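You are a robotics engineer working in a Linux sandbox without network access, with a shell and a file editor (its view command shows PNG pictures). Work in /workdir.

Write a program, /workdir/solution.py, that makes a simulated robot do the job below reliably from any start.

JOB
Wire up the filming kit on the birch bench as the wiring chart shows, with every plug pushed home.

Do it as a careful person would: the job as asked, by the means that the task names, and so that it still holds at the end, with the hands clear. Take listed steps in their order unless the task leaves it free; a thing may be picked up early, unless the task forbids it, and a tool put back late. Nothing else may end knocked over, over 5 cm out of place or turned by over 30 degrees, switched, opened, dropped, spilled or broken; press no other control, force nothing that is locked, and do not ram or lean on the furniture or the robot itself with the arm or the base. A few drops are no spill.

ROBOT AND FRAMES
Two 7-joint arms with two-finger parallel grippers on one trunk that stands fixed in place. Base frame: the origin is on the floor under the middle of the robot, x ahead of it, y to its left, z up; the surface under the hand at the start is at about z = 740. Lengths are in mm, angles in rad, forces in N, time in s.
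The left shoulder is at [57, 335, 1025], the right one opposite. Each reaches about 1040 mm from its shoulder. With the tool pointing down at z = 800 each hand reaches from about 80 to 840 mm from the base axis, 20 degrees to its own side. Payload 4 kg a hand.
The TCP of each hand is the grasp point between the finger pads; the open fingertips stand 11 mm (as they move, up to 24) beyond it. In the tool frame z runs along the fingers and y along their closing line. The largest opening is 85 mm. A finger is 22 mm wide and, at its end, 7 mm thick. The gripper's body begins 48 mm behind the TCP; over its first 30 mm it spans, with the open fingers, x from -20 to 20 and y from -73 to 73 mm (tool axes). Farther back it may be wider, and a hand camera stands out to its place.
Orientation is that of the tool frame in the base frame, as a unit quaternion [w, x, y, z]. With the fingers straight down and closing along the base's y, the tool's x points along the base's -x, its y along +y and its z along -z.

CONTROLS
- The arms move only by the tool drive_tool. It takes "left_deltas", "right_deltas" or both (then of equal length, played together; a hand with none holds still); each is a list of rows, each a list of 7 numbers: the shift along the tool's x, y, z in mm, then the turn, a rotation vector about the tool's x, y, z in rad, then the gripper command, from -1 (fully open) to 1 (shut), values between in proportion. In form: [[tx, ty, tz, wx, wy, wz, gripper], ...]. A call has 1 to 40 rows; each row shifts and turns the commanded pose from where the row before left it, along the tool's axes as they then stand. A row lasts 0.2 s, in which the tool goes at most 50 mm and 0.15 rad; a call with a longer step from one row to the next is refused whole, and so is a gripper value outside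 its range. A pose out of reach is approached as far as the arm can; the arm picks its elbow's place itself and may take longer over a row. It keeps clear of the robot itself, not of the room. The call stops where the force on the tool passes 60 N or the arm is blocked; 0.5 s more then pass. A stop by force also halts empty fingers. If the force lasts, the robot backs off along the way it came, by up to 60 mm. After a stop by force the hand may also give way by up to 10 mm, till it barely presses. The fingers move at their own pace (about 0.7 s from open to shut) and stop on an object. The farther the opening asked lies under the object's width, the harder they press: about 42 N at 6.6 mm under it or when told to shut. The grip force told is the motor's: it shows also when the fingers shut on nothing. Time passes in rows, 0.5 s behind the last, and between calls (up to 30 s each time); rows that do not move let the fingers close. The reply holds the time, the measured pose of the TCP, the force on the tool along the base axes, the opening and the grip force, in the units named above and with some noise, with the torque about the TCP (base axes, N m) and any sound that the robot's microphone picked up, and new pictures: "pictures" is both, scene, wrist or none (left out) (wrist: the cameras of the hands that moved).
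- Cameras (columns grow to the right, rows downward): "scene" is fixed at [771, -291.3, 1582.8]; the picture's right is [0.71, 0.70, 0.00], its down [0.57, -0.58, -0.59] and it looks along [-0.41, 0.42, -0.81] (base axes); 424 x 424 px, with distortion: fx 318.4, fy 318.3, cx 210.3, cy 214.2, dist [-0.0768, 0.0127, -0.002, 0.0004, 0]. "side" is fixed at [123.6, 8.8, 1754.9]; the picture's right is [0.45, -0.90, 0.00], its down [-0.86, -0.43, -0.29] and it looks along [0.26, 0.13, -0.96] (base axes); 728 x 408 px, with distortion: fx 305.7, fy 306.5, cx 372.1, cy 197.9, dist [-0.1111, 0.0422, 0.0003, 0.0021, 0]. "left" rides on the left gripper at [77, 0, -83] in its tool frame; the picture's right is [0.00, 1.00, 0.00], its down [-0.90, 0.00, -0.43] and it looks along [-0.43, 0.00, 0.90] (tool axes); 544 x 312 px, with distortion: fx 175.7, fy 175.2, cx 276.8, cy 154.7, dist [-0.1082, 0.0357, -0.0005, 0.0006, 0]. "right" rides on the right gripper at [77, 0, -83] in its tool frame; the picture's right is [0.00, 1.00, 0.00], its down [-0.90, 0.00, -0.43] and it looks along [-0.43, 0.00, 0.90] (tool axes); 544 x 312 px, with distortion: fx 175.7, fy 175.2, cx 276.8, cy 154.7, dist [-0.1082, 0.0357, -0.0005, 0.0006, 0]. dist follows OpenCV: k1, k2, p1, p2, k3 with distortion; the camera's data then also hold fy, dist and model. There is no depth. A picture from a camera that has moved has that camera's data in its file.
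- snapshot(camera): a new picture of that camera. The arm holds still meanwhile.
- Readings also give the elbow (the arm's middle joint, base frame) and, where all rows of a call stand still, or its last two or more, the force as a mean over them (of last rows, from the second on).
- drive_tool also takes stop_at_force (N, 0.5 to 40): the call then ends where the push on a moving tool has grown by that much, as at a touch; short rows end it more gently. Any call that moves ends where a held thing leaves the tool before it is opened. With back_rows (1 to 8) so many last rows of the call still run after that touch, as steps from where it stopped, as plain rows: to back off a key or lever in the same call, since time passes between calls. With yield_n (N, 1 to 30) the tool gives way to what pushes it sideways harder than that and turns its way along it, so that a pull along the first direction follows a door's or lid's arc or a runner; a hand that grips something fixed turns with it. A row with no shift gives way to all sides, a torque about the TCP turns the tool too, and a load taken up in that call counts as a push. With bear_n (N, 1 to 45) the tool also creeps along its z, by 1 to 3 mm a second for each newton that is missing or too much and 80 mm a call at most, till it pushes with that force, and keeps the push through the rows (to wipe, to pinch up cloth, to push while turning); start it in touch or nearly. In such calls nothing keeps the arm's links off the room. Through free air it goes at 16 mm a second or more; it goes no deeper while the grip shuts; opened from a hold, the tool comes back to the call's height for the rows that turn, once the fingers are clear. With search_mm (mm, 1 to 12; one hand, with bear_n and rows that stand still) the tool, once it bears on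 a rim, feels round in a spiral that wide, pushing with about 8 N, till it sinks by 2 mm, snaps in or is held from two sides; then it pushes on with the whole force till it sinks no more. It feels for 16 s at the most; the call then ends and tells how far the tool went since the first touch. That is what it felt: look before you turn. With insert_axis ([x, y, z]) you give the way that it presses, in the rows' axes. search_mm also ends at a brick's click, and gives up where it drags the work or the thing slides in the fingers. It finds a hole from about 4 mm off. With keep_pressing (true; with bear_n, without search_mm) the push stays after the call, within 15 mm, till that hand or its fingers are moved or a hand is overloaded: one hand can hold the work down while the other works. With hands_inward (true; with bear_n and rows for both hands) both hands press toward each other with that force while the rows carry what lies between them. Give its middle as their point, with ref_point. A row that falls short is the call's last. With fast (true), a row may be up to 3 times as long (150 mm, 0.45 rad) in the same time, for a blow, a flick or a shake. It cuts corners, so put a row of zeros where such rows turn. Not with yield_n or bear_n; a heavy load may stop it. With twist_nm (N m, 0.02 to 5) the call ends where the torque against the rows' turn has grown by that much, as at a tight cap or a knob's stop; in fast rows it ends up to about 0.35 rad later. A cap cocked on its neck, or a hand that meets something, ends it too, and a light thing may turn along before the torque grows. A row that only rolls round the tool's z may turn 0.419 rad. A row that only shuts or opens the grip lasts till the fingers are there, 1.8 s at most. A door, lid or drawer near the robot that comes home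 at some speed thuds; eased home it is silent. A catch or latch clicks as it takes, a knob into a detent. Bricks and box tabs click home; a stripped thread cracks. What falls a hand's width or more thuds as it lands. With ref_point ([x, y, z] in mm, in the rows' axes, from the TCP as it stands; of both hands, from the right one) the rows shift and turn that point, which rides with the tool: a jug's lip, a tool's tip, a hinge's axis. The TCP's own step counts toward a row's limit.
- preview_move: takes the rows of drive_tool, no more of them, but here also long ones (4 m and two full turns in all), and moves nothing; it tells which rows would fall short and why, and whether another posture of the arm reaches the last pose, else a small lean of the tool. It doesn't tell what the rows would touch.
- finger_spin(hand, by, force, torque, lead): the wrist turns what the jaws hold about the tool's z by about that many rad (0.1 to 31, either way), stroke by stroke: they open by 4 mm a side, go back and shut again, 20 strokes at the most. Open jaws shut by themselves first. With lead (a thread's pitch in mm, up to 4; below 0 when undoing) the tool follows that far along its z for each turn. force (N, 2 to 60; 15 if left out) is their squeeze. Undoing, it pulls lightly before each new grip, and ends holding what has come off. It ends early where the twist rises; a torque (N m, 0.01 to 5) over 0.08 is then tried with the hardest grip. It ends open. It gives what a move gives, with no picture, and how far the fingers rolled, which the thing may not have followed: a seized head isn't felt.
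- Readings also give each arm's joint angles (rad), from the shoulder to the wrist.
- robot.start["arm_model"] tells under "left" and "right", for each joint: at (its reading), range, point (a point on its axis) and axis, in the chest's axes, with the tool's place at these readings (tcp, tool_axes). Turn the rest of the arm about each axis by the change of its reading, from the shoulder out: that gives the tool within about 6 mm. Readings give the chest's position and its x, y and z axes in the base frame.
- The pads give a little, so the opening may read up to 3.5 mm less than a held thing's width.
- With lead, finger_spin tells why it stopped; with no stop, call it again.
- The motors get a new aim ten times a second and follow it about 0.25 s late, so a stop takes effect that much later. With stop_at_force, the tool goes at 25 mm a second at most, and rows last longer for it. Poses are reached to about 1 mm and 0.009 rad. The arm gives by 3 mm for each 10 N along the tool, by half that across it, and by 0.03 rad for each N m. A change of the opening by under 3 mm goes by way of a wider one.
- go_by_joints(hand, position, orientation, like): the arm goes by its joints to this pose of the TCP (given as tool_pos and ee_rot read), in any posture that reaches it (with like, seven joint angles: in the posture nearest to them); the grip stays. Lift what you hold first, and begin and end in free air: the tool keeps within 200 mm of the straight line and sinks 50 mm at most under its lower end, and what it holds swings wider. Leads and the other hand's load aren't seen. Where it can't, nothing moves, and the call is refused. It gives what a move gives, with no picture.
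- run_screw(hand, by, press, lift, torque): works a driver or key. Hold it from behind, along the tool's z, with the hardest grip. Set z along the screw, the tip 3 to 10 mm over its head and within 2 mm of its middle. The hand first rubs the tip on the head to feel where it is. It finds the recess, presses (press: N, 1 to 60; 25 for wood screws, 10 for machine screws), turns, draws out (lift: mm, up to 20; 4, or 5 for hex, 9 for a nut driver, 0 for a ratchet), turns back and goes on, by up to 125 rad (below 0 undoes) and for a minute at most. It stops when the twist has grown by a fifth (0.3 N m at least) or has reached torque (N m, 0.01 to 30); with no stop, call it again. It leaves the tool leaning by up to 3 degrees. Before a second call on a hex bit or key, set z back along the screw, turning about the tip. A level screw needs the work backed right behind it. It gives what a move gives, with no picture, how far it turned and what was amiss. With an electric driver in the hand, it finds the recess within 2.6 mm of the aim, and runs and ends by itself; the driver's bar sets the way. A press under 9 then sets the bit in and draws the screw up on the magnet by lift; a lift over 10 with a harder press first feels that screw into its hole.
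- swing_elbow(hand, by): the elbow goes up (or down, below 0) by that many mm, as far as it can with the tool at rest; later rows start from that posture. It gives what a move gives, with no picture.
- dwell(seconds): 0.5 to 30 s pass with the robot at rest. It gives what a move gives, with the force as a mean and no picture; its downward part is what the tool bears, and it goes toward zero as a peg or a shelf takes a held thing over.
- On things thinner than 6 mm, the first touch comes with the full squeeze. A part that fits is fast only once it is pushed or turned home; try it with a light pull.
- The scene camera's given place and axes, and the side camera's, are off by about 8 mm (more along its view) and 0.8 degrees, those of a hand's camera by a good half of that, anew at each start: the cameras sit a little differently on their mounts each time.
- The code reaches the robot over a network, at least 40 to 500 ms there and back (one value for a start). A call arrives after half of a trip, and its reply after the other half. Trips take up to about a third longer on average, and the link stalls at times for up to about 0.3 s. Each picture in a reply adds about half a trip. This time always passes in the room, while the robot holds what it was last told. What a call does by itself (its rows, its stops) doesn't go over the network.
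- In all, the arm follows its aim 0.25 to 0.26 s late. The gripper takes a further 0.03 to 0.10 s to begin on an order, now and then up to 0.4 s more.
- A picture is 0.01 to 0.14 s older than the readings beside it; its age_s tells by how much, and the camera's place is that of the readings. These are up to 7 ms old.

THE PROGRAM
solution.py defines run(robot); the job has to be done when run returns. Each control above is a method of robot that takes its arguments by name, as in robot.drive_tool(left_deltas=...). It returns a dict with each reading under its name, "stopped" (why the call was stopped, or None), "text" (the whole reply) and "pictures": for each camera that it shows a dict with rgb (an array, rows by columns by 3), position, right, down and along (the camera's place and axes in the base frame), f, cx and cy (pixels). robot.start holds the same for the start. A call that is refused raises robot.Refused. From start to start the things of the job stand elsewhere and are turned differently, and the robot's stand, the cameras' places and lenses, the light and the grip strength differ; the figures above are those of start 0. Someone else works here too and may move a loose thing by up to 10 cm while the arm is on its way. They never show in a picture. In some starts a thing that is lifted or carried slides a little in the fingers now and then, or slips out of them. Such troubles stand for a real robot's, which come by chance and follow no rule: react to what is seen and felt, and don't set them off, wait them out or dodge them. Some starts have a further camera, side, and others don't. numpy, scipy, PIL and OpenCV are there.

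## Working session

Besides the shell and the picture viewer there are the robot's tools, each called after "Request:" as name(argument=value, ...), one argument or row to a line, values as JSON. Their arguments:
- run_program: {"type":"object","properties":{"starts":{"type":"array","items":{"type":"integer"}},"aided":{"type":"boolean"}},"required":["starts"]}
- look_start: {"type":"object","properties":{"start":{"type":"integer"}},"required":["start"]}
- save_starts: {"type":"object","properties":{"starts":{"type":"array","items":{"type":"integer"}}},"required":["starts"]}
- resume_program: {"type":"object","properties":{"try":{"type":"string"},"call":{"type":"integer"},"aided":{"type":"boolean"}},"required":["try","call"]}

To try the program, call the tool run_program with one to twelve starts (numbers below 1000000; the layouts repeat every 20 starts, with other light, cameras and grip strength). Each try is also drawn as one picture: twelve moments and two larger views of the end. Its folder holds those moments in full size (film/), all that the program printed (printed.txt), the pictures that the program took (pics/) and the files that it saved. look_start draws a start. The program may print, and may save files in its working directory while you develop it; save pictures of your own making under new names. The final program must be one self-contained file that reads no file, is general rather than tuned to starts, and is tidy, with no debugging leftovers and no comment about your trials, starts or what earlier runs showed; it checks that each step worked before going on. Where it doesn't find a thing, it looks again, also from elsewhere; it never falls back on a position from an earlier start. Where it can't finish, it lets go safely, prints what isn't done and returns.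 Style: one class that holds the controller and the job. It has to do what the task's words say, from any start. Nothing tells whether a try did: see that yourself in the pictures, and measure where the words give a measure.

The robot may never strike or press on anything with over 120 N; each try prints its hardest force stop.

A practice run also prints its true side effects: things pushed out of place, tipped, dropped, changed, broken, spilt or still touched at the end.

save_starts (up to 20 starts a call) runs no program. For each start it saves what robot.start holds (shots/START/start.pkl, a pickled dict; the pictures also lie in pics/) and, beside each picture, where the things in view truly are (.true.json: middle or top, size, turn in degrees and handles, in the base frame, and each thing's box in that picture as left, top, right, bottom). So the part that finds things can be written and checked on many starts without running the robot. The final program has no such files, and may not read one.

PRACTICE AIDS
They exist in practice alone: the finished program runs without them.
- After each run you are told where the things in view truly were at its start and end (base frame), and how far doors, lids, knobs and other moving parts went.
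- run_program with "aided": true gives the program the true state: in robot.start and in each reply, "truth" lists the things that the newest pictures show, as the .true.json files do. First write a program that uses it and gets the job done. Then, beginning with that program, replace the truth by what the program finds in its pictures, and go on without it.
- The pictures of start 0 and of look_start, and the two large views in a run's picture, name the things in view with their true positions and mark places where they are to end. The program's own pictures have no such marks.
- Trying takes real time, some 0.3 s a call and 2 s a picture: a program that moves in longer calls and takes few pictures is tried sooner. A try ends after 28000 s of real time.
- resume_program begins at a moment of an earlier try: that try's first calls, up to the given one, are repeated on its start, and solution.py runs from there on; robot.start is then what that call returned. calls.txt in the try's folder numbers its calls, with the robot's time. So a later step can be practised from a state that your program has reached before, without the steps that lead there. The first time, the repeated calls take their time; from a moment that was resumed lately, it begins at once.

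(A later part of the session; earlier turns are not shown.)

View /workdir/v/0_side.png

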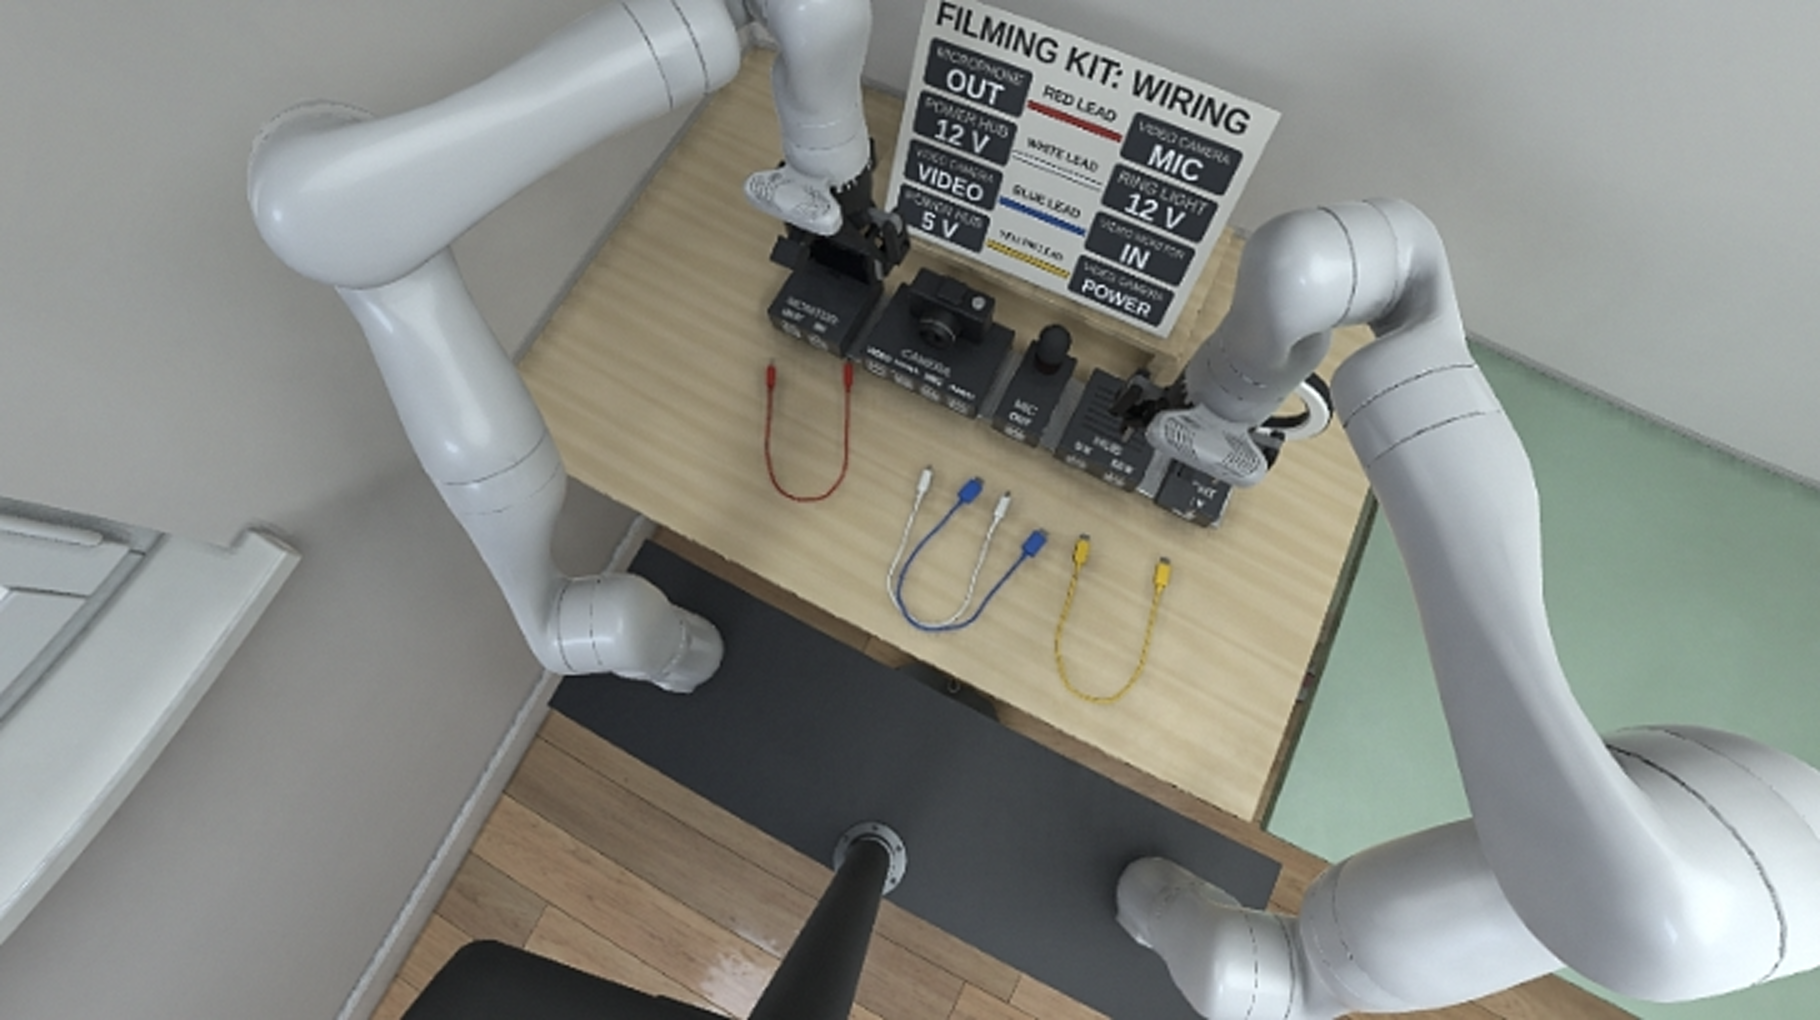

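View /workdir/v/0_right.png

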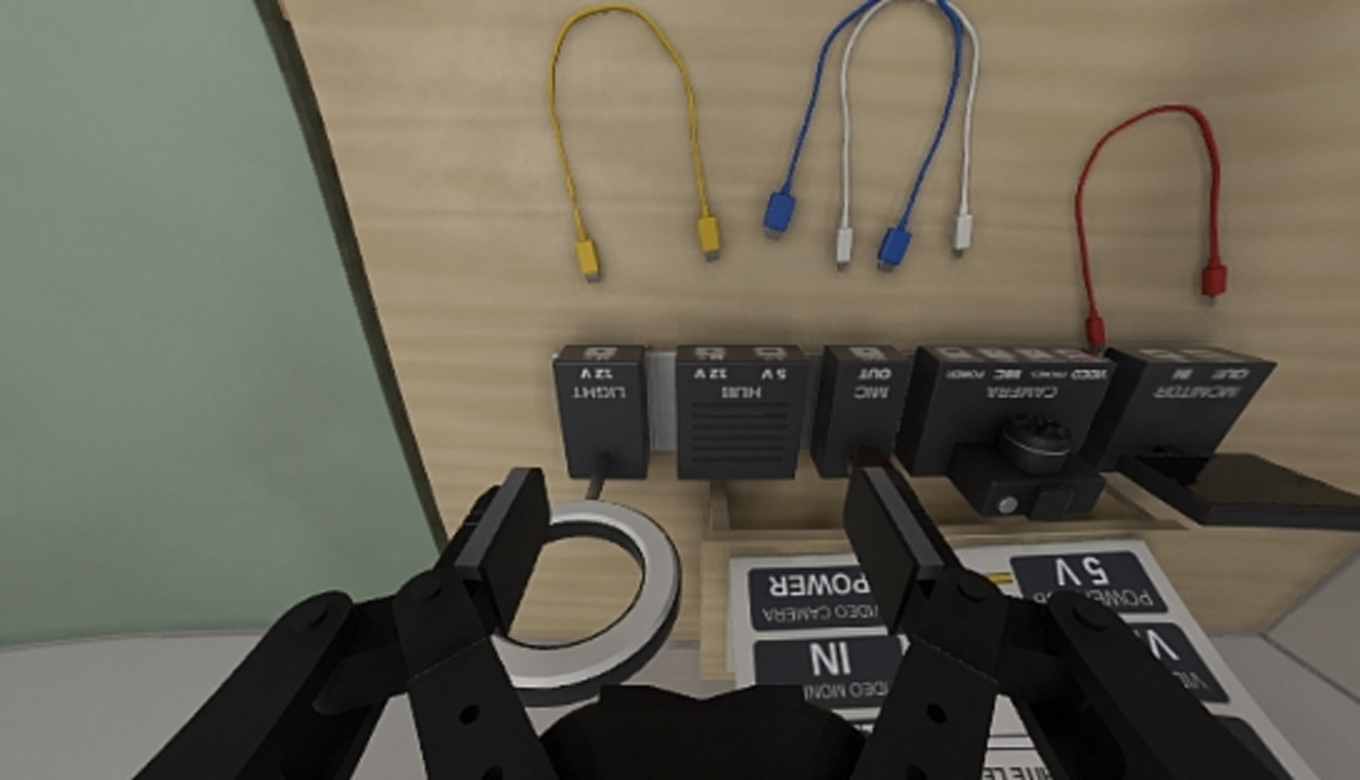

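View /workdir/v/all_side_0.png

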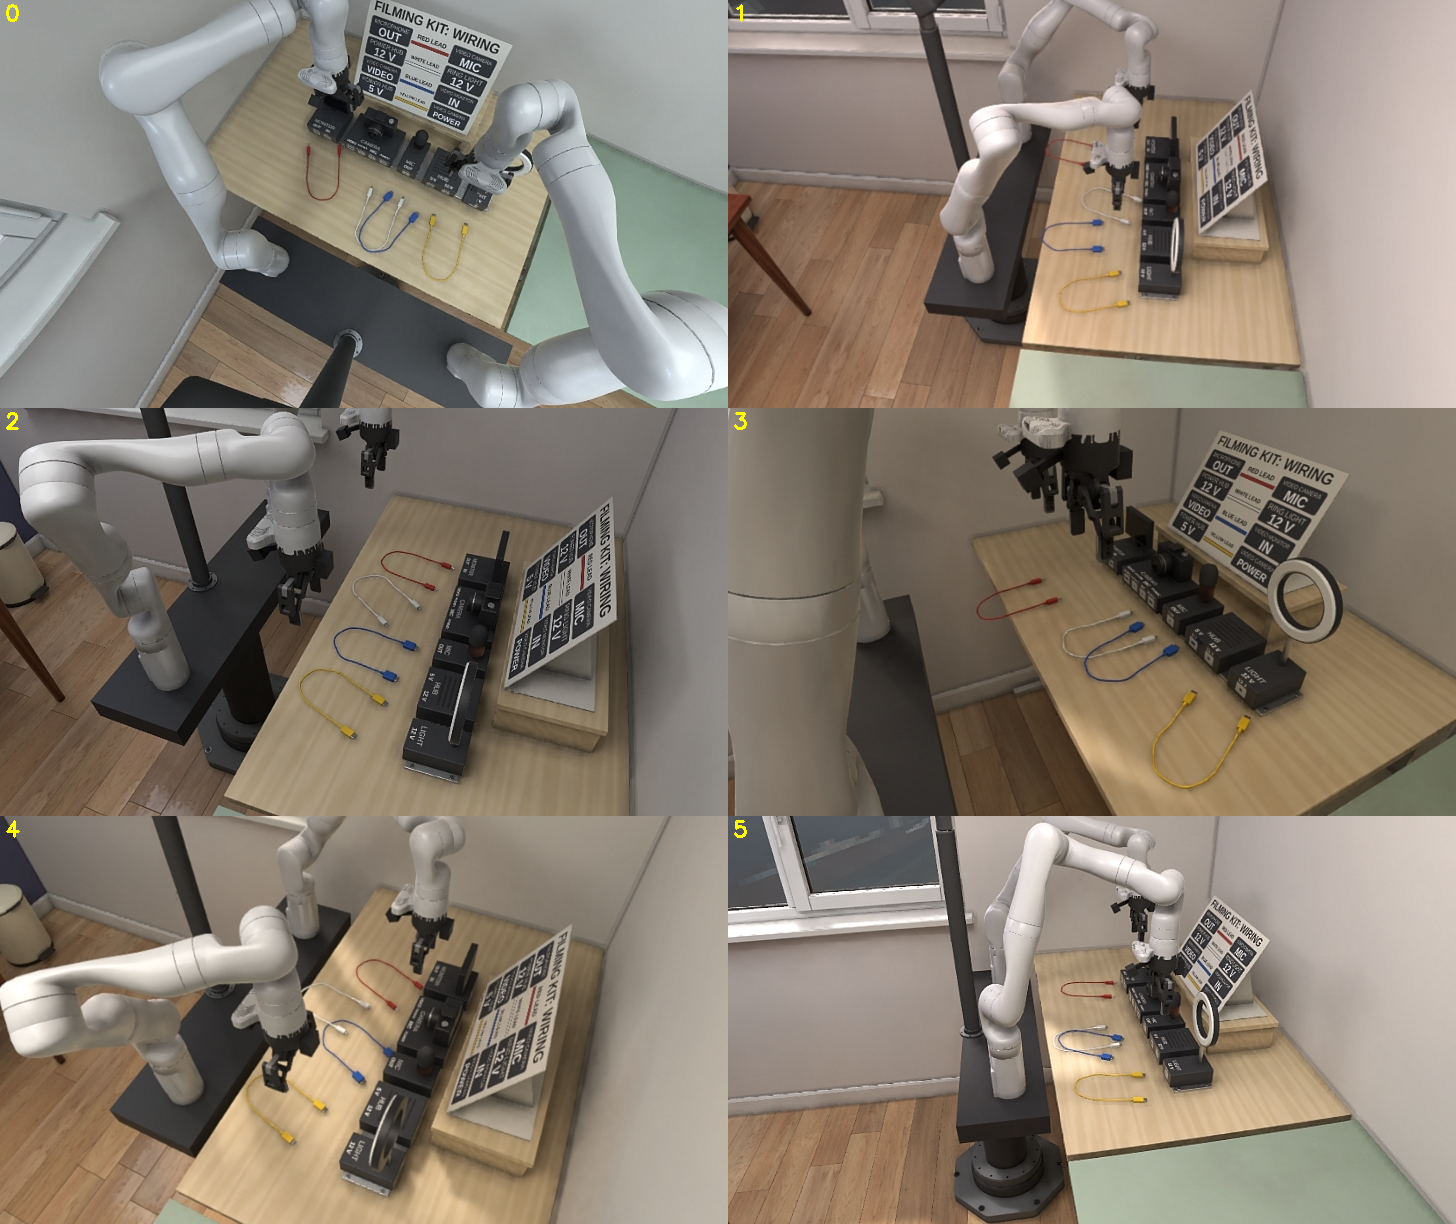

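View /workdir/v/all_right_0.png

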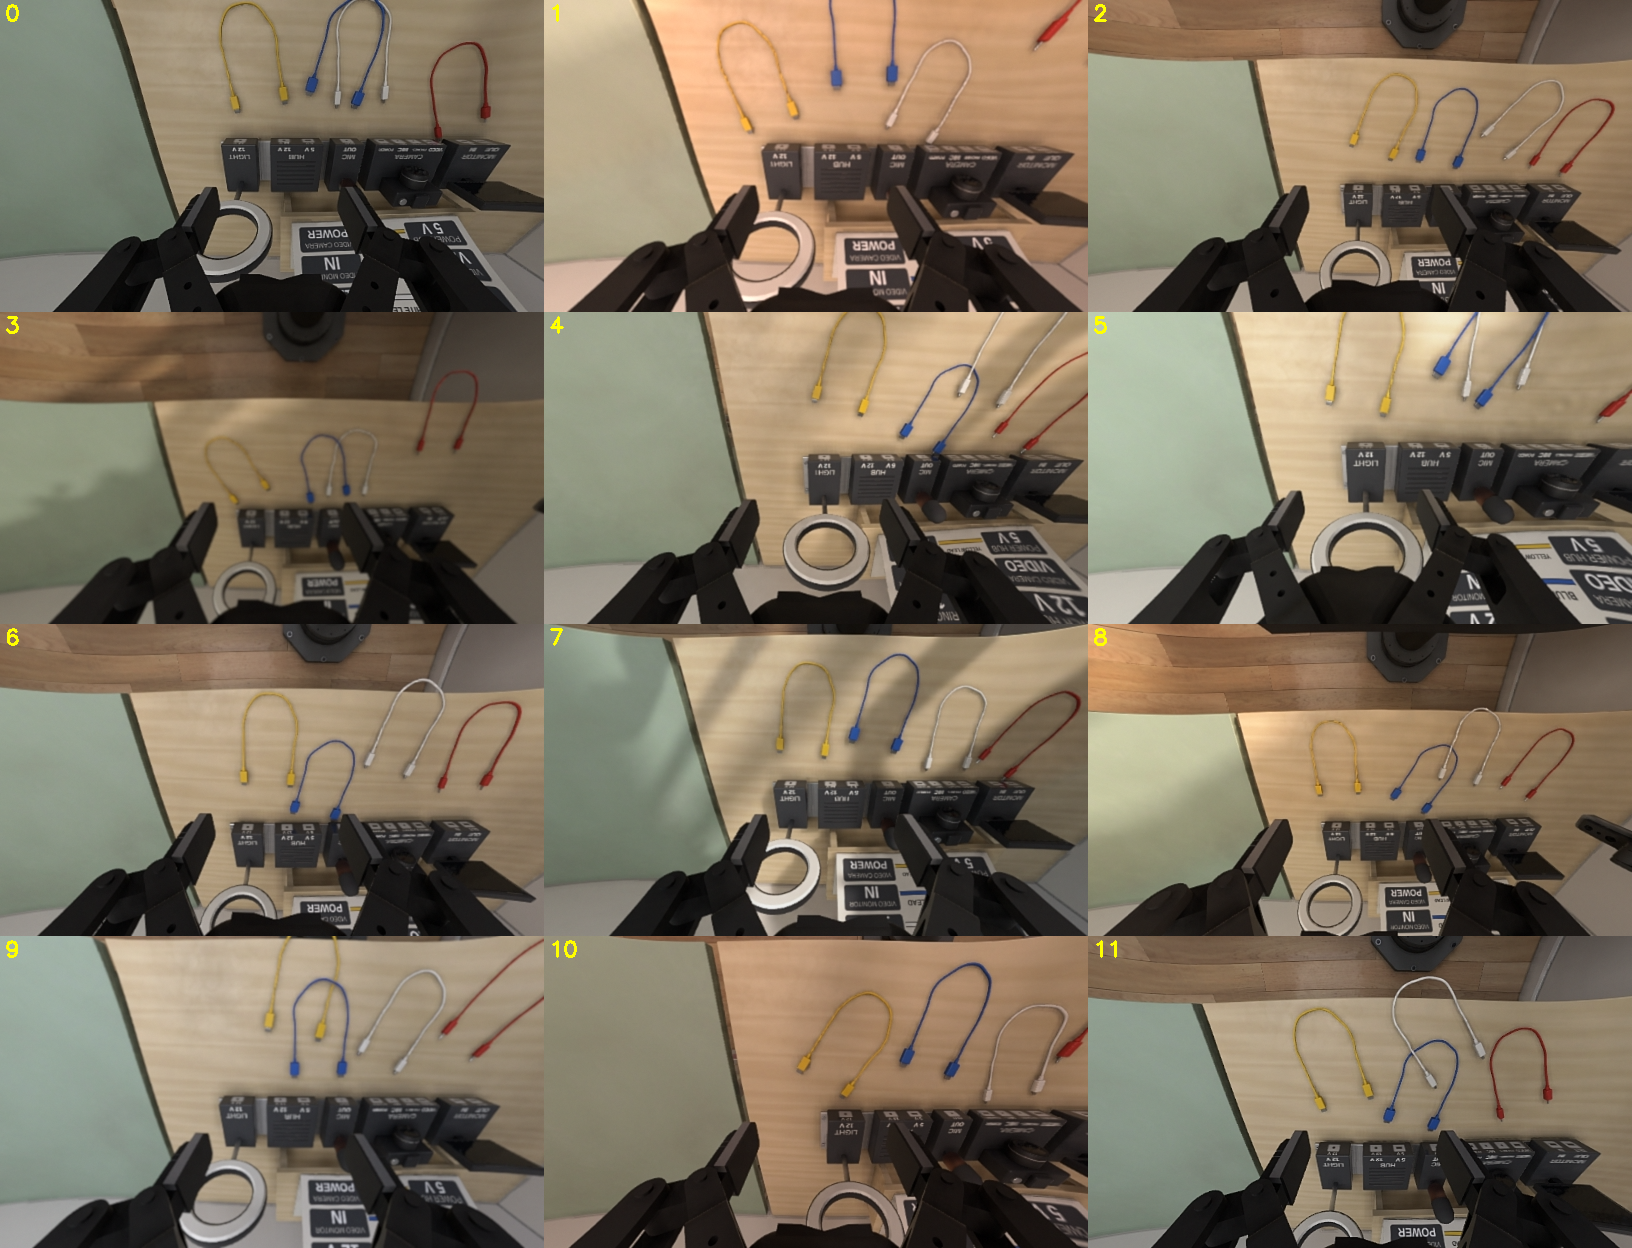

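View /workdir/v/all_side_6.png

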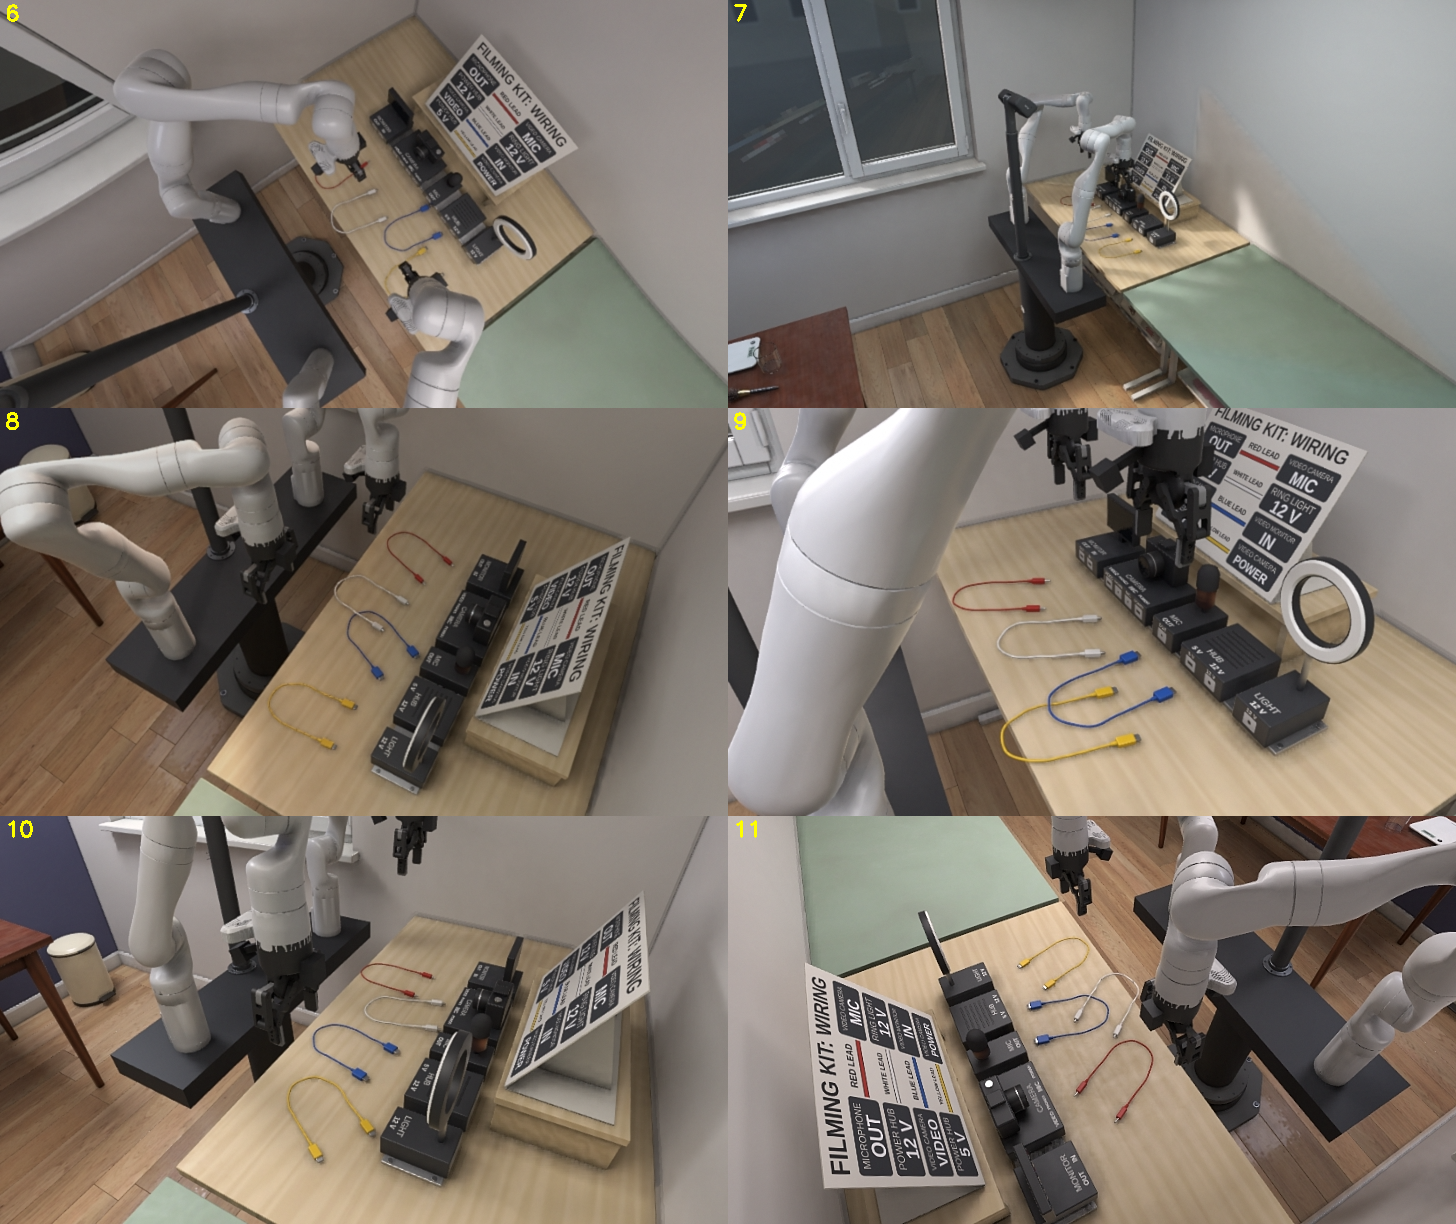

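View /workdir/v/all_side_12.png

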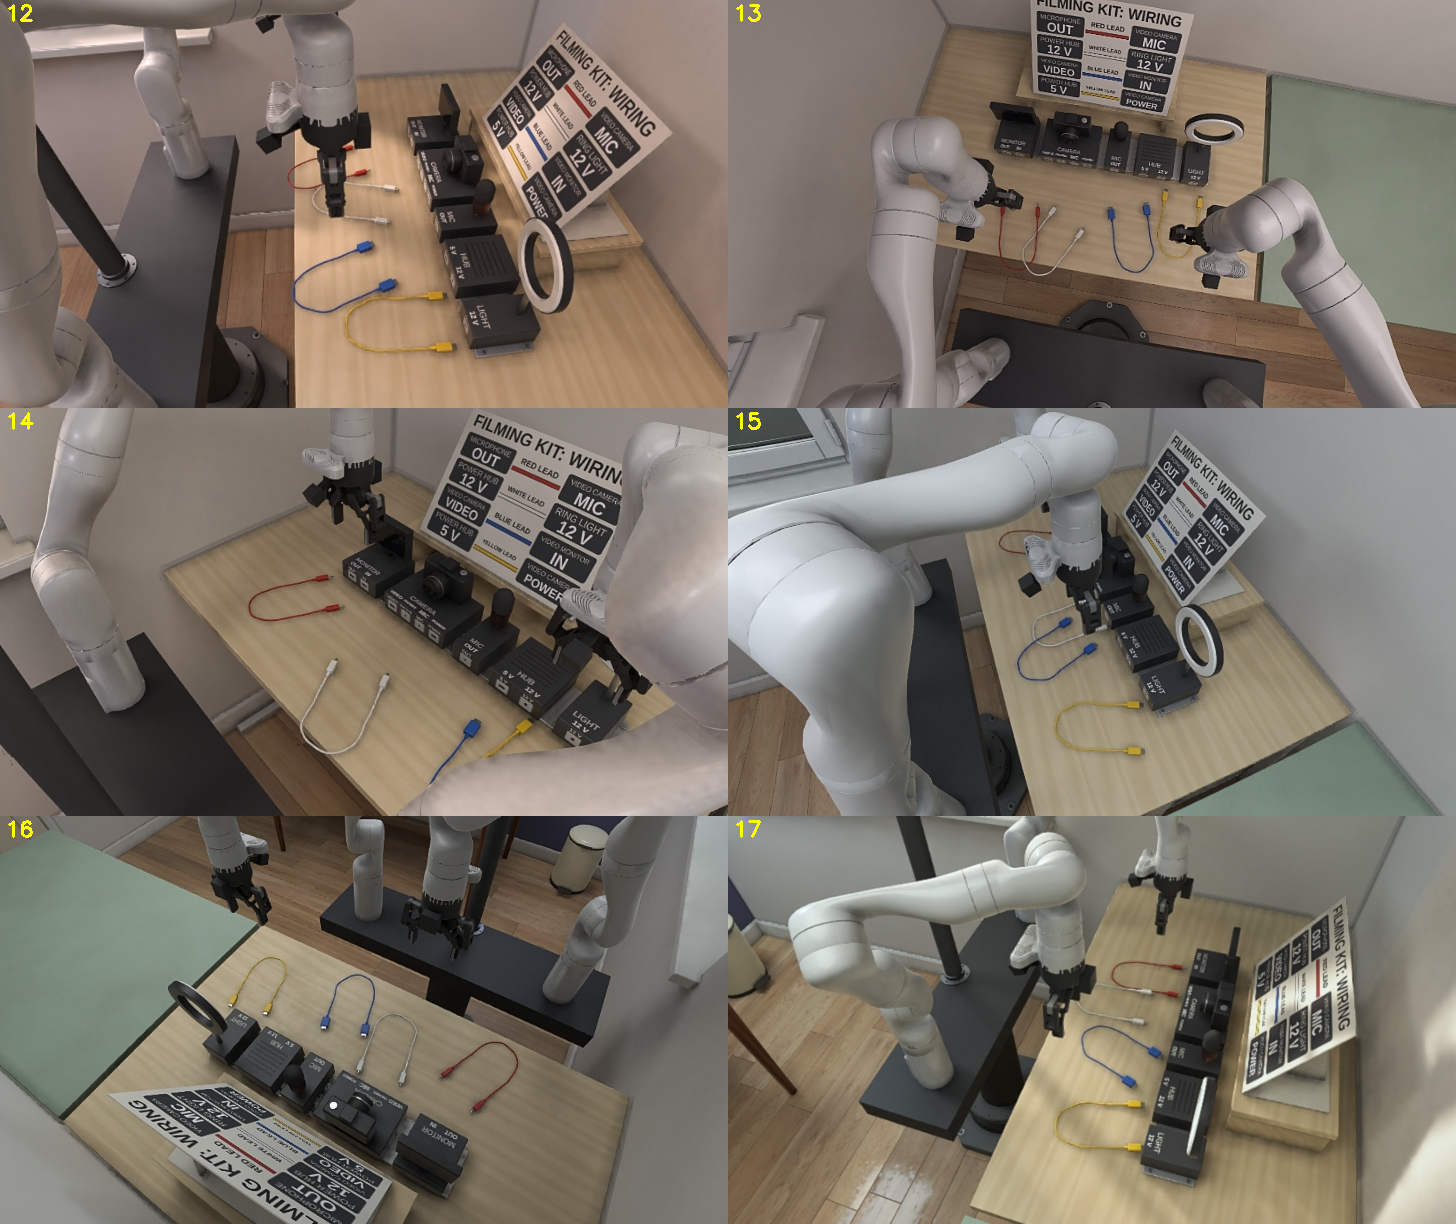

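```bash
cd /workdir; python3 -c "
import json,glob,pickle
for i in range(20):
    th={}
    for f in glob.glob(f'shots/{i}/pics/*.true.json'):
        for t in json.load(open(f))['things']:
            th[(t['name'],tuple(t['centre']))]=t
    s=pickle.load(open(f'shots/{i}/start.pkl','rb'))
    print(i,'L',s['left_tool_pos'],'R',s['right_tool_pos'],s['chest position'],'f',s['pictures']['left']['f'],s['pictures']['right']['f'])
    print('   ',' '.join(f\"{t['name'][0]}{[int(x) for x in t['centre']]}{int(t['yaw'])}\" for k,t in sorted(th.items()) if 'lead' not in t['name']))
    print('   ',set(str(t['size'])+t['name'][0] for k,t in sorted(th.items()) if 'lead' not in t['name'])) if i<4 else 0
"
```

```text
0 L [508.7, 302.6, 1055.2] R [451.2, -88.5, 1066.4] [0.1, -0.1, 1024.8] f 175.7 175.7
    b[392, -13, 746]-104 b[420, 95, 746]-104 r[449, 428, 746]-62 r[501, 329, 746]-62 w[406, 157, 746]-82 w[420, 47, 746]-87 w[787, 158, 978]-89 y[412, -75, 745]-80 y[431, -185, 745]-80
    {'[21.0, 12.0, 49.0]b', '[17.0, 10.0, 49.0]y', '[12.0, 12.0, 54.0]r', '[13.0, 12.0, 50.0]w', '[420.0, 193.0, 265.0]w'}
1 L [524.0, 143.9, 1020.4] R [488.7, -237.9, 1044.3] [0.1, 0.1, 1024.7] f 175.7 175.7
    b[414, -98, 746]-84 b[425, -210, 746]-84 r[342, 181, 746]-106 r[373, 289, 746]-106 w[509, -85, 746]-110 w[547, 21, 748]-110 w[841, 6, 978]-91 y[488, -300, 745]-73 y[521, -407, 745]-73
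    {'[21.0, 12.0, 49.0]b', '[17.0, 10.0, 49.0]y', '[12.0, 12.0, 54.0]r', '[13.0, 12.0, 50.0]w', '[420.0, 193.0, 265.0]w'}
2 L [429.7, 163.9, 1093.4] R [451.2, -302.9, 1089.5] [0.0, -0.1, 1024.9] f 175.7 175.7
    b[573, -157, 746]-100 b[593, -47, 746]-100 r[590, 188, 746]-103 r[615, 297, 746]-103 w[500, 14, 746]-127 w[567, 104, 746]-127 y[531, -335, 745]-111 y[570, -230, 745]-111
    {'[21.0, 12.0, 49.0]b', '[13.0, 12.0, 50.0]w', '[17.0, 10.0, 49.0]y', '[12.0, 12.0, 54.0]r'}
3 L [491.1, 232.9, 1028.6] R [436.6, -143.8, 1108.5] [0.0, 0.0, 1024.9] f 175.7 175.7
    b[647, 65, 746]-76 b[673, -44, 746]-77 r[501, 368, 746]-87 r[507, 256, 746]-87 w[646, 123, 746]-89 w[649, 11, 746]-89 y[628, -182, 745]-62 y[681, -281, 745]-62
    {'[21.0, 12.0, 49.0]b', '[13.0, 12.0, 50.0]w', '[17.0, 10.0, 49.0]y', '[12.0, 12.0, 54.0]r'}
4 L [537.3, 80.8, 1029.4] R [427.4, -336.2, 1083.2] [-0.2, -0.0, 1024.7] f 175.7 175.7
    b[453, -120, 746]-114 b[498, -19, 746]-115 r[445, 136, 746]-113 r[489, 239, 746]-113 w[347, -1, 746]-102 w[370, 108, 746]-102 w[787, 27, 978]-88 y[367, -342, 745]-106 y[398, -234, 745]-106
5 L [535.3, 94.5, 1014.0] R [477.3, -381.0, 1020.5] [0.1, 0.0, 1024.9] f 175.7 175.7
    b[364, -230, 746]-117 b[420, -132, 746]-122 r[444, 146, 746]-105 r[474, 254, 746]-105 w[379, -62, 746]-93 w[404, -174, 746]-87 w[790, -31, 978]-89 y[415, -445, 745]-102 y[439, -335, 745]-102
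6 L [526.6, 134.1, 1023.1] R [483.9, -247.9, 1042.9] [-0.1, 0.0, 1024.9] f 175.7 175.7
    b[666, -202, 746]-102 b[689, -93, 746]-102 r[592, 290, 746]-86 r[600, 178, 746]-86 w[535, -36, 746]-104 w[562, 73, 746]-104 y[580, -328, 745]-93 y[587, -216, 745]-93
7 L [458.7, 291.2, 1078.9] R [438.3, -138.2, 1089.5] [-0.2, -0.1, 1024.6] f 175.7 175.7
    b[443, -68, 746]-103 b[468, 41, 746]-103 r[492, 289, 746]-118 r[545, 387, 746]-118 w[513, 248, 746]-89 w[515, 136, 746]-89 w[832, 101, 978]-91 y[468, -248, 745]-98 y[483, -137, 745]-98
8 L [451.5, 86.6, 1029.7] R [388.6, -246.1, 1110.2] [0.1, -0.0, 1024.8] f 175.7 175.7
    b[568, -149, 746]-118 b[621, -50, 746]-118 r[533, 179, 746]-114 r[579, 282, 746]-114 w[503, -25, 746]-100 w[523, 86, 746]-101 y[547, -260, 745]-86 y[554, -372, 745]-86
9 L [526.5, 134.9, 1010.3] R [492.8, -229.8, 1066.6] [0.0, -0.0, 1024.9] f 175.7 175.7
    b[541, -78, 746]-88 b[545, -190, 746]-88 r[443, 154, 746]-117 r[494, 254, 746]-117 w[488, -36, 746]-114 w[532, 66, 746]-114 w[886, 35, 978]-92 y[438, -248, 745]-100 y[458, -138, 745]-100
10 L [450.6, 91.9, 1103.5] R [475.5, -427.7, 1018.7] [0.2, -0.0, 1024.9] f 175.7 175.7
    b[489, -251, 746]-104 b[515, -142, 746]-104 r[472, 87, 746]-96 r[484, 198, 746]-96 w[553, 80, 746]-77 w[578, -30, 746]-77 y[507, -464, 745]-123 y[567, -370, 745]-123
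11 L [511.7, 183.2, 1018.5] R [487.1, -241.6, 1009.5] [0.0, 0.2, 1024.7] f 175.7 175.7
    b[634, -193, 746]-103 b[660, -84, 746]-103 r[583, 179, 746]-62 r[635, 80, 746]-62 w[480, -20, 746]-53 w[547, -109, 746]-53 y[571, -243, 745]-73 y[603, -350, 745]-73
12 L [419.6, 188.1, 1089.4] R [440.9, -130.5, 1066.4] [0.1, 0.0, 1024.9] f 175.7 175.7
    b[497, 3, 746]-71 b[533, -103, 746]-71 r[491, 354, 746]-71 r[518, 249, 746]-73 w[546, 75, 746]-108 w[582, 182, 746]-110 y[620, -252, 745]-94 y[628, -140, 745]-94
13 L [443.9, 313.1, 1098.9] R [439.5, -134.9, 1068.3] [-0.0, 0.1, 1024.9] f 175.7 175.7
    b[529, 62, 746]-74 b[561, -46, 746]-74 r[489, 404, 746]-82 r[499, 291, 746]-78 w[451, 148, 746]-116 w[507, 246, 746]-116 y[613, -208, 745]-92 y[616, -96, 745]-92
14 L [521.4, 153.0, 1009.4] R [536.7, -324.1, 1006.8] [0.1, -0.1, 1024.9] f 175.7 175.7
    b[514, -182, 746]-79 b[520, -293, 746]-80 r[527, 240, 746]-116 r[575, 341, 746]-116 w[415, 104, 746]-62 w[468, 5, 746]-62 w[884, 20, 978]-90 y[579, -355, 745]-94 y[590, -243, 745]-94
15 L [471.8, 269.6, 1022.0] R [436.5, -144.0, 1062.8] [0.0, -0.2, 1024.7] f 175.7 175.7
    b[454, 64, 746]-71 b[490, -43, 746]-71 r[486, 343, 746]-121 r[544, 438, 746]-121 w[538, 120, 746]-87 w[544, 8, 747]-87 w[835, 129, 978]-91 y[487, -333, 745]-114 y[532, -230, 745]-114
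16 L [375.5, 24.3, 1052.1] R [487.0, -395.2, 1037.1] [-0.0, -0.0, 1024.8] f 175.7 175.7
    b[467, -93, 746]-71 b[503, -199, 746]-71 r[472, 152, 746]-112 r[513, 256, 746]-112 w[541, 63, 746]-77 w[567, -46, 746]-77 y[549, -368, 745]-74 y[580, -475, 745]-74
17 L [534.4, 98.5, 1013.3] R [434.3, -327.0, 1104.6] [0.1, 0.1, 1024.7] f 175.7 175.7
    b[535, -210, 746]-111 b[576, -106, 746]-111 r[573, 218, 746]-85 r[581, 106, 746]-88 w[507, 92, 746]-88 w[512, -19, 746]-87 w[887, -21, 978]-88 y[566, -269, 745]-75 y[595, -377, 745]-75
18 L [374.3, 36.9, 1026.1] R [515.2, -344.7, 1003.4] [-0.1, 0.0, 1024.9] f 175.7 175.7
    b[485, -99, 746]-76 b[513, -208, 746]-75 r[433, 138, 746]-106 r[464, 246, 746]-106 w[406, -163, 746]-96 w[418, -52, 746]-97 y[517, -364, 745]-62 y[569, -463, 745]-62
19 L [503.8, 203.0, 1005.5] R [433.1, -153.9, 1110.2] [-0.0, 0.1, 1024.8] f 175.7 175.7
    b[447, -125, 746]-103 b[472, -16, 746]-103 r[486, 237, 746]-94 r[493, 348, 746]-94 w[404, 66, 746]-107 w[437, 173, 746]-107 w[784, 54, 978]-88 y[403, -174, 745]-77 y[428, -283, 745]-77
```

```bash
cd /workdir; mkdir -p dev; cat > dev/base.py <<'EOF'
import numpy as np, pickle, cv2
from scipy.spatial.transform import Rotation as Rot

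def quat_R(q):
    return Rot.from_quat([q[1], q[2], q[3], q[0]]).as_matrix()

DOWN = np.diag([-1.0, 1.0, -1.0])
def tool_R(yaw=0.0, pitch=0.0):
    """pitch>0: fingers lean to point forward"""
    return Rot.from_euler('z', yaw).as_matrix() @ Rot.from_euler('y', -pitch).as_matrix() @ DOWN

class B:
    def __init__(s, robot):
        s.r = robot; s.last = robot.start; s.log = []
        s.grip = {'left': -1.0, 'right': -1.0}
    def pose(s, h):
        return np.array(s.last[h + '_tool_pos'], float), quat_R(s.last[h + '_ee_rot'])
    def rows(s, h, p, R, g, step=40.0, turn=0.12, still=0):
        p0, R0 = s.pose(h)
        p = np.array(p, float)
        w = Rot.from_matrix(R0.T @ R).as_rotvec()
        n = max(1, int(np.ceil(max(np.linalg.norm(p - p0) / step, np.linalg.norm(w) / turn))))
        out = []
        Rc = R0
        for i in range(n):
            out.append([*map(float, Rc.T @ (p - p0) / n), *map(float, w / n), float(g)])
            Rc = Rc @ Rot.from_rotvec(w / n).as_matrix()
        return out + [[0, 0, 0, 0, 0, 0, float(g)]] * still
    def go(s, h, p=None, R=None, g=None, step=40.0, turn=0.12, still=0, show=True, **kw):
        p0, R0 = s.pose(h)
        p = p0 if p is None else np.array(p, float); R = R0 if R is None else R
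        if g is not None: s.grip[h] = g
        rows = s.rows(h, p, R, s.grip[h], step, turn, still)
        for i in range(0, len(rows), 40):
            s.last = s.r.drive_tool(**{h + '_deltas': rows[i:i + 40]}, **kw)
            if s.last['stopped']: break
        s.rep(h, p, R, show)
        return s.last
    def rep(s, h, p=None, R=None, show=True):
        p1, R1 = s.pose(h)
        if show:
            print(h, 'pos', p1, 'err', None if p is None else np.round(p1 - p, 1), None if R is None else np.round(Rot.from_matrix(R1 @ R.T).as_rotvec(), 4), 'F', s.last[h + '_ft_force'], 'T', s.last[h + '_wrist_torque'], 'open', s.last[h + '_opening'], s.last[h + '_grip_force'], 'stop', s.last['stopped'], 't', s.last['clock'])
    def snap(s, cam, tag=''):
        r = s.r.snapshot(camera=cam)
        d = dict(r); d['tag'] = tag; d['cam'] = cam
        d['state'] = {k: v for k, v in s.last.items() if k != 'pictures'}
        s.log.append(d)
        return r['pictures'][cam]
    def save(s, name='log.pkl'):
        pickle.dump(s.log, open(name, 'wb'))
EOF
cat > dev/e1.py <<'EOF'
def run(robot):
    b = B(robot)
    print(robot.start.keys())
    try:
        b.go('left', [380, 420, 1000], tool_R(0, 0))
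        b.go('right', [420, -88, 900], tool_R(0, 0))
        r = robot.snapshot(camera='right'); print(r['text']); print(r.keys())
        b.snap('right')
        for y in [-140, -50, 40, 130, 200]:
            b.go('right', [480, y, 800], tool_R(0, 0.45))
            b.snap('right')
        print(b.last['text'])
        b.snap('left'); b.snap('side'); b.snap('scene')
        b.go('right', [420, -100, 900], tool_R(0, 0))
        b.go('right', [412, -75, 800], tool_R(0, 0), g=0.2)
        b.snap('right')
        b.go('left', [480, 300, 800], tool_R(0, 0.45))
        b.snap('left')
        b.go('left', [400, 300, 900], tool_R(0, 0.0))
        b.go('left', [412, 160, 900], tool_R(-np.pi/2, 0.9))
        b.snap('left')
    finally:
        b.save()
EOF
cat dev/base.py dev/e1.py > solution.py
```

```text
(no output)
```

Request:
run_program(
  starts=[0],
  aided=true,
)

```text
start 0: the program ran to its end; ended at 29 s after 25 calls; force stops 0; side effects: none; picture: runs/002_start0/film.png
truly, at the start (base frame, mm): red lead middle [372.0, 325.0, 743.0]; red plug middle [449.0, 428.0, 746.0], turned -62.0 degrees; red plug middle [501.0, 329.0, 746.0], turned -62.0 degrees; white lead middle [300.0, 89.0, 743.0]; white plug middle [406.0, 157.0, 746.0], turned -82.0 degrees; white plug middle [420.0, 47.0, 746.0], turned -87.0 degrees; blue lead middle [296.0, 69.0, 744.0]; blue plug middle [420.0, 95.0, 746.0], turned -104.0 degrees; blue plug middle [392.0, -13.0, 746.0], turned -104.0 degrees; yellow lead middle [310.0, -149.0, 742.0]; yellow plug middle [412.0, -75.0, 745.0], turned -80.0 degrees; yellow plug middle [431.0, -185.0, 745.0], turned -80.0 degrees; wiring chart middle [787.0, 158.0, 978.0], turned -89.0 degrees
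truly, at the end (base frame, mm): red lead middle [372.0, 325.0, 743.0]; red plug middle [449.0, 428.0, 746.0], turned -62.0 degrees; red plug middle [501.0, 329.0, 746.0], turned -62.0 degrees; white lead middle [300.0, 89.0, 743.0]; white plug middle [406.0, 157.0, 746.0], turned -82.0 degrees; white plug middle [420.0, 47.0, 746.0], turned -87.0 degrees; blue lead middle [296.0, 69.0, 744.0]; blue plug middle [420.0, 95.0, 746.0], turned -104.0 degrees; blue plug middle [392.0, -13.0, 746.0], turned -104.0 degrees; yellow lead middle [310.0, -149.0, 742.0]; yellow plug middle [412.0, -75.0, 745.0], turned -80.0 degrees; yellow plug middle [431.0, -185.0, 745.0], turned -80.0 degrees; wiring chart middle [787.0, 158.0, 978.0], turned -89.0 degrees
, 0.03, 0.02] open 84.8 0.0 stop None t 1.8
right pos [420.7 -88.2 899.9] err [ 0.7 -0.2 -0.1] [-0.002  0.     0.   ] F [-0.1, 0.9, 0.3] T [0.04, -0.03, -0.01] open 84.9 0.0 stop None t 3.5
taken
dict_keys(['stopped', 'text', 'taken', 'truth', 'pictures'])
right pos [ 480.2 -139.5  800. ] err [0.2 0.5 0. ] [ 0.0082  0.0042 -0.0002] F [-0.7, -0.2, 0.1] T [0.01, -0.01, 0.02] open 84.9 0.0 stop None t 5.8
right pos [479.5 -51.4 799.9] err [-0.5 -1.4 -0.1] [-0.0035 -0.004  -0.0028] F [0.8, -0.3, 0.6] T [-0.01, 0.03, -0.01] open 84.9 0.0 stop None t 7.4
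right pos [480.8  39.1 799. ] err [ 0.8 -0.9 -1. ] [-0.0015 -0.004  -0.0024] F [1.1, -0.2, -0.8] T [0.0, -0.02, -0.01] open 84.9 0.1 stop None t 9.6
right pos [479.  131.2 799.7] err [-1.   1.2 -0.3] [-0.0091  0.0022  0.0041] F [-0.4, -0.6, 0.0] T [0.02, -0.03, -0.02] open 84.9 0.2 stop None t 11.1
right pos [480.  199.3 801.6] err [ 0.  -0.7  1.6] [0.0035 0.0022 0.0028] F [0.7, 0.4, -1.1] T [0.02, 0.02, -0.01] open 84.9 0.1 stop None t 12.4
clock: 12.4
left_tool_pos: [380.9, 420.5, 1000.7]
left_ee_rot: [0.001, 0.0, 1.0, 0.0]
left_ft_force: [0.4, 0.7, 0.2]
left_wrist_torque: [-0.02, 0.02, -0.08]
left_opening: 84.8
left_grip_force: 0.0
left_joint angles: [-1.321, 0.443, -1.433, 1.866, 0.464, 1.244, 2.885]
left_elbow: [94.4, 502.3, 1406.8]
right_tool_pos: [480.0, 199.3, 801.6]
right_ee_rot: [0.222, -0.001, 0.975, 0.002]
right_ft_force: [0.7, 0.4, -1.1]
right_wrist_torque: [0.02, 0.02, -0.01]
right_opening: 84.9
right_grip_force: 0.1
right_joint angles: [1.094, 0.963, 0.044, 1.232, 0.508, 0.785, 1.737]
right_elbow: [223.7, -24.2, 1265.6]
right joints allow a turn about the tool's z of: [5.76, -1.571]
chest position: [0.1, -0.1, 1024.8]
chest axes: [[1.0, 0.0, 0.0], [0.0, 1.0, 0.0], [0.0, 0.0, 1.0]]
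right pos [418.8 -98.6 898. ] err [-1.2  1.4 -2. ] [ 0.008 -0.008 -0.002] F [0.3, 0.8, 0.8] T [0.01, 0.02, -0.01] open 84.9 0.0 stop None t 15.9
right pos [409.1 -76.  799.2] err [-2.9 -1.  -0.8] [-0.002  0.006 -0.002] F [-0.5, 0.2, 0.4] T [0.02, -0.02, -0.01] open 33.6 0.1 stop None t 17.9
left pos [477.1 298.6 797.7] err [-2.9 -1.4 -2.3] [-0.0024  0.0022  0.0015] F [-0.4, -0.6, -0.5] T [0.02, -0.04, 0.01] open 84.8 0.0 stop None t 21.3
left pos [401.  300.1 901.3] err [1.  0.1 1.3] [-0.002  0.    -0.006] F [0.6, -0.1, 0.1] T [-0.02, 0.03, -0.01] open 84.8 0.2 stop None t 24.0
left pos [410.6 172.7 900.6] err [-1.4 12.7  0.6] [0.0696 0.0596 0.1331] F [-0.7, -0.3, -0.8] T [0.01, 0.0, 0.02] open 84.8 0.0 stop None t 28.6
```

```bash
cd /workdir; ls -R runs | head -70; cat runs/002_start0/calls.txt | cut -c1-150 | head -30; cat > dev/mont.py <<'EOF'
import sys,cv2,numpy as np
def mont(ims,cols,out,scale=1,labels=None,interp=cv2.INTER_CUBIC):
    ims=[cv2.imread(i) if isinstance(i,str) else i for i in ims]
    ims=[cv2.resize(i,None,fx=scale,fy=scale,interpolation=interp) if scale!=1 else i.copy() for i in ims]
    ims=[cv2.cvtColor(i,cv2.COLOR_GRAY2BGR) if i.ndim==2 else i for i in ims]
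    H=max(i.shape[0] for i in ims);W=max(i.shape[1] for i in ims)
    ims=[cv2.copyMakeBorder(i,0,H-i.shape[0]+2,0,W-i.shape[1]+2,cv2.BORDER_CONSTANT) for i in ims]
    if labels:
        for i,l in zip(ims,labels): cv2.putText(i,str(l),(3,14),0,0.5,(0,255,255),1)
    while len(ims)%cols: ims.append(np.zeros_like(ims[0]))
    cv2.imwrite(out,np.vstack([np.hstack(ims[j:j+cols]) for j in range(0,len(ims),cols)]))
if __name__=='__main__':
    import os
    mont(sys.argv[4:],int(sys.argv[2]),sys.argv[1],float(sys.argv[3]),[os.path.basename(f) for f in sys.argv[4:]])
EOF
```

```text
runs:
002_start0

runs/002_start0:
calls.txt
film
film.png
log.pkl
pics
printed.txt
solution.py

runs/002_start0/film:
00_0s.png
01_6s.png
02_6s.png
03_11s.png
04_11s.png
05_13s.png
06_13s.png
07_21s.png
08_21s.png
09_29s.png
10_29s.png
11_29s.png

runs/002_start0/pics:
000_left.json
000_left.png
000_right.json
000_right.png
000_scene.json
000_scene.png
000_side.json
000_side.png
003_right.json
003_right.png
004_right.json
004_right.png
007_right.json
007_right.png
009_right.json
009_right.png
011_right.json
011_right.png
014_right.json
014_right.png
016_right.json
016_right.png
017_left.json
017_left.png
018_side.json
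018_side.png
019_scene.json
019_scene.png
022_right.json
022_right.png
025_left.json
025_left.png
029_left.json
029_left.png
1 1.8 s drive_tool
2 3.5 s drive_tool
3 3.6 s snapshot
4 3.9 s snapshot
5 5.8 s drive_tool
6 6.0 s snapshot
7 7.4 s drive_tool
8 7.5 s snapshot
9 9.6 s drive_tool
10 9.8 s snapshot
11 11.1 s drive_tool
12 11.3 s snapshot
13 12.4 s drive_tool
14 12.6 s snapshot
15 12.9 s snapshot
16 13.1 s snapshot
17 13.3 s snapshot
18 15.9 s drive_tool
19 17.9 s drive_tool
20 18.1 s snapshot
21 21.3 s drive_tool
22 21.5 s snapshot
23 24.0 s drive_tool
24 28.6 s drive_tool
25 28.8 s snapshot
```

```bash
cd /workdir; P=runs/002_start0/pics; python3 dev/mont.py v/a.png 2 1.7 $P/007_right.png $P/009_right.png $P/011_right.png $P/014_right.png $P/016_right.png $P/025_left.png;  python3 dev/mont.py v/b.png 2 1.7 $P/004_right.png $P/022_right.png $P/029_left.png $P/017_left.png
```

```text
(no output)
```

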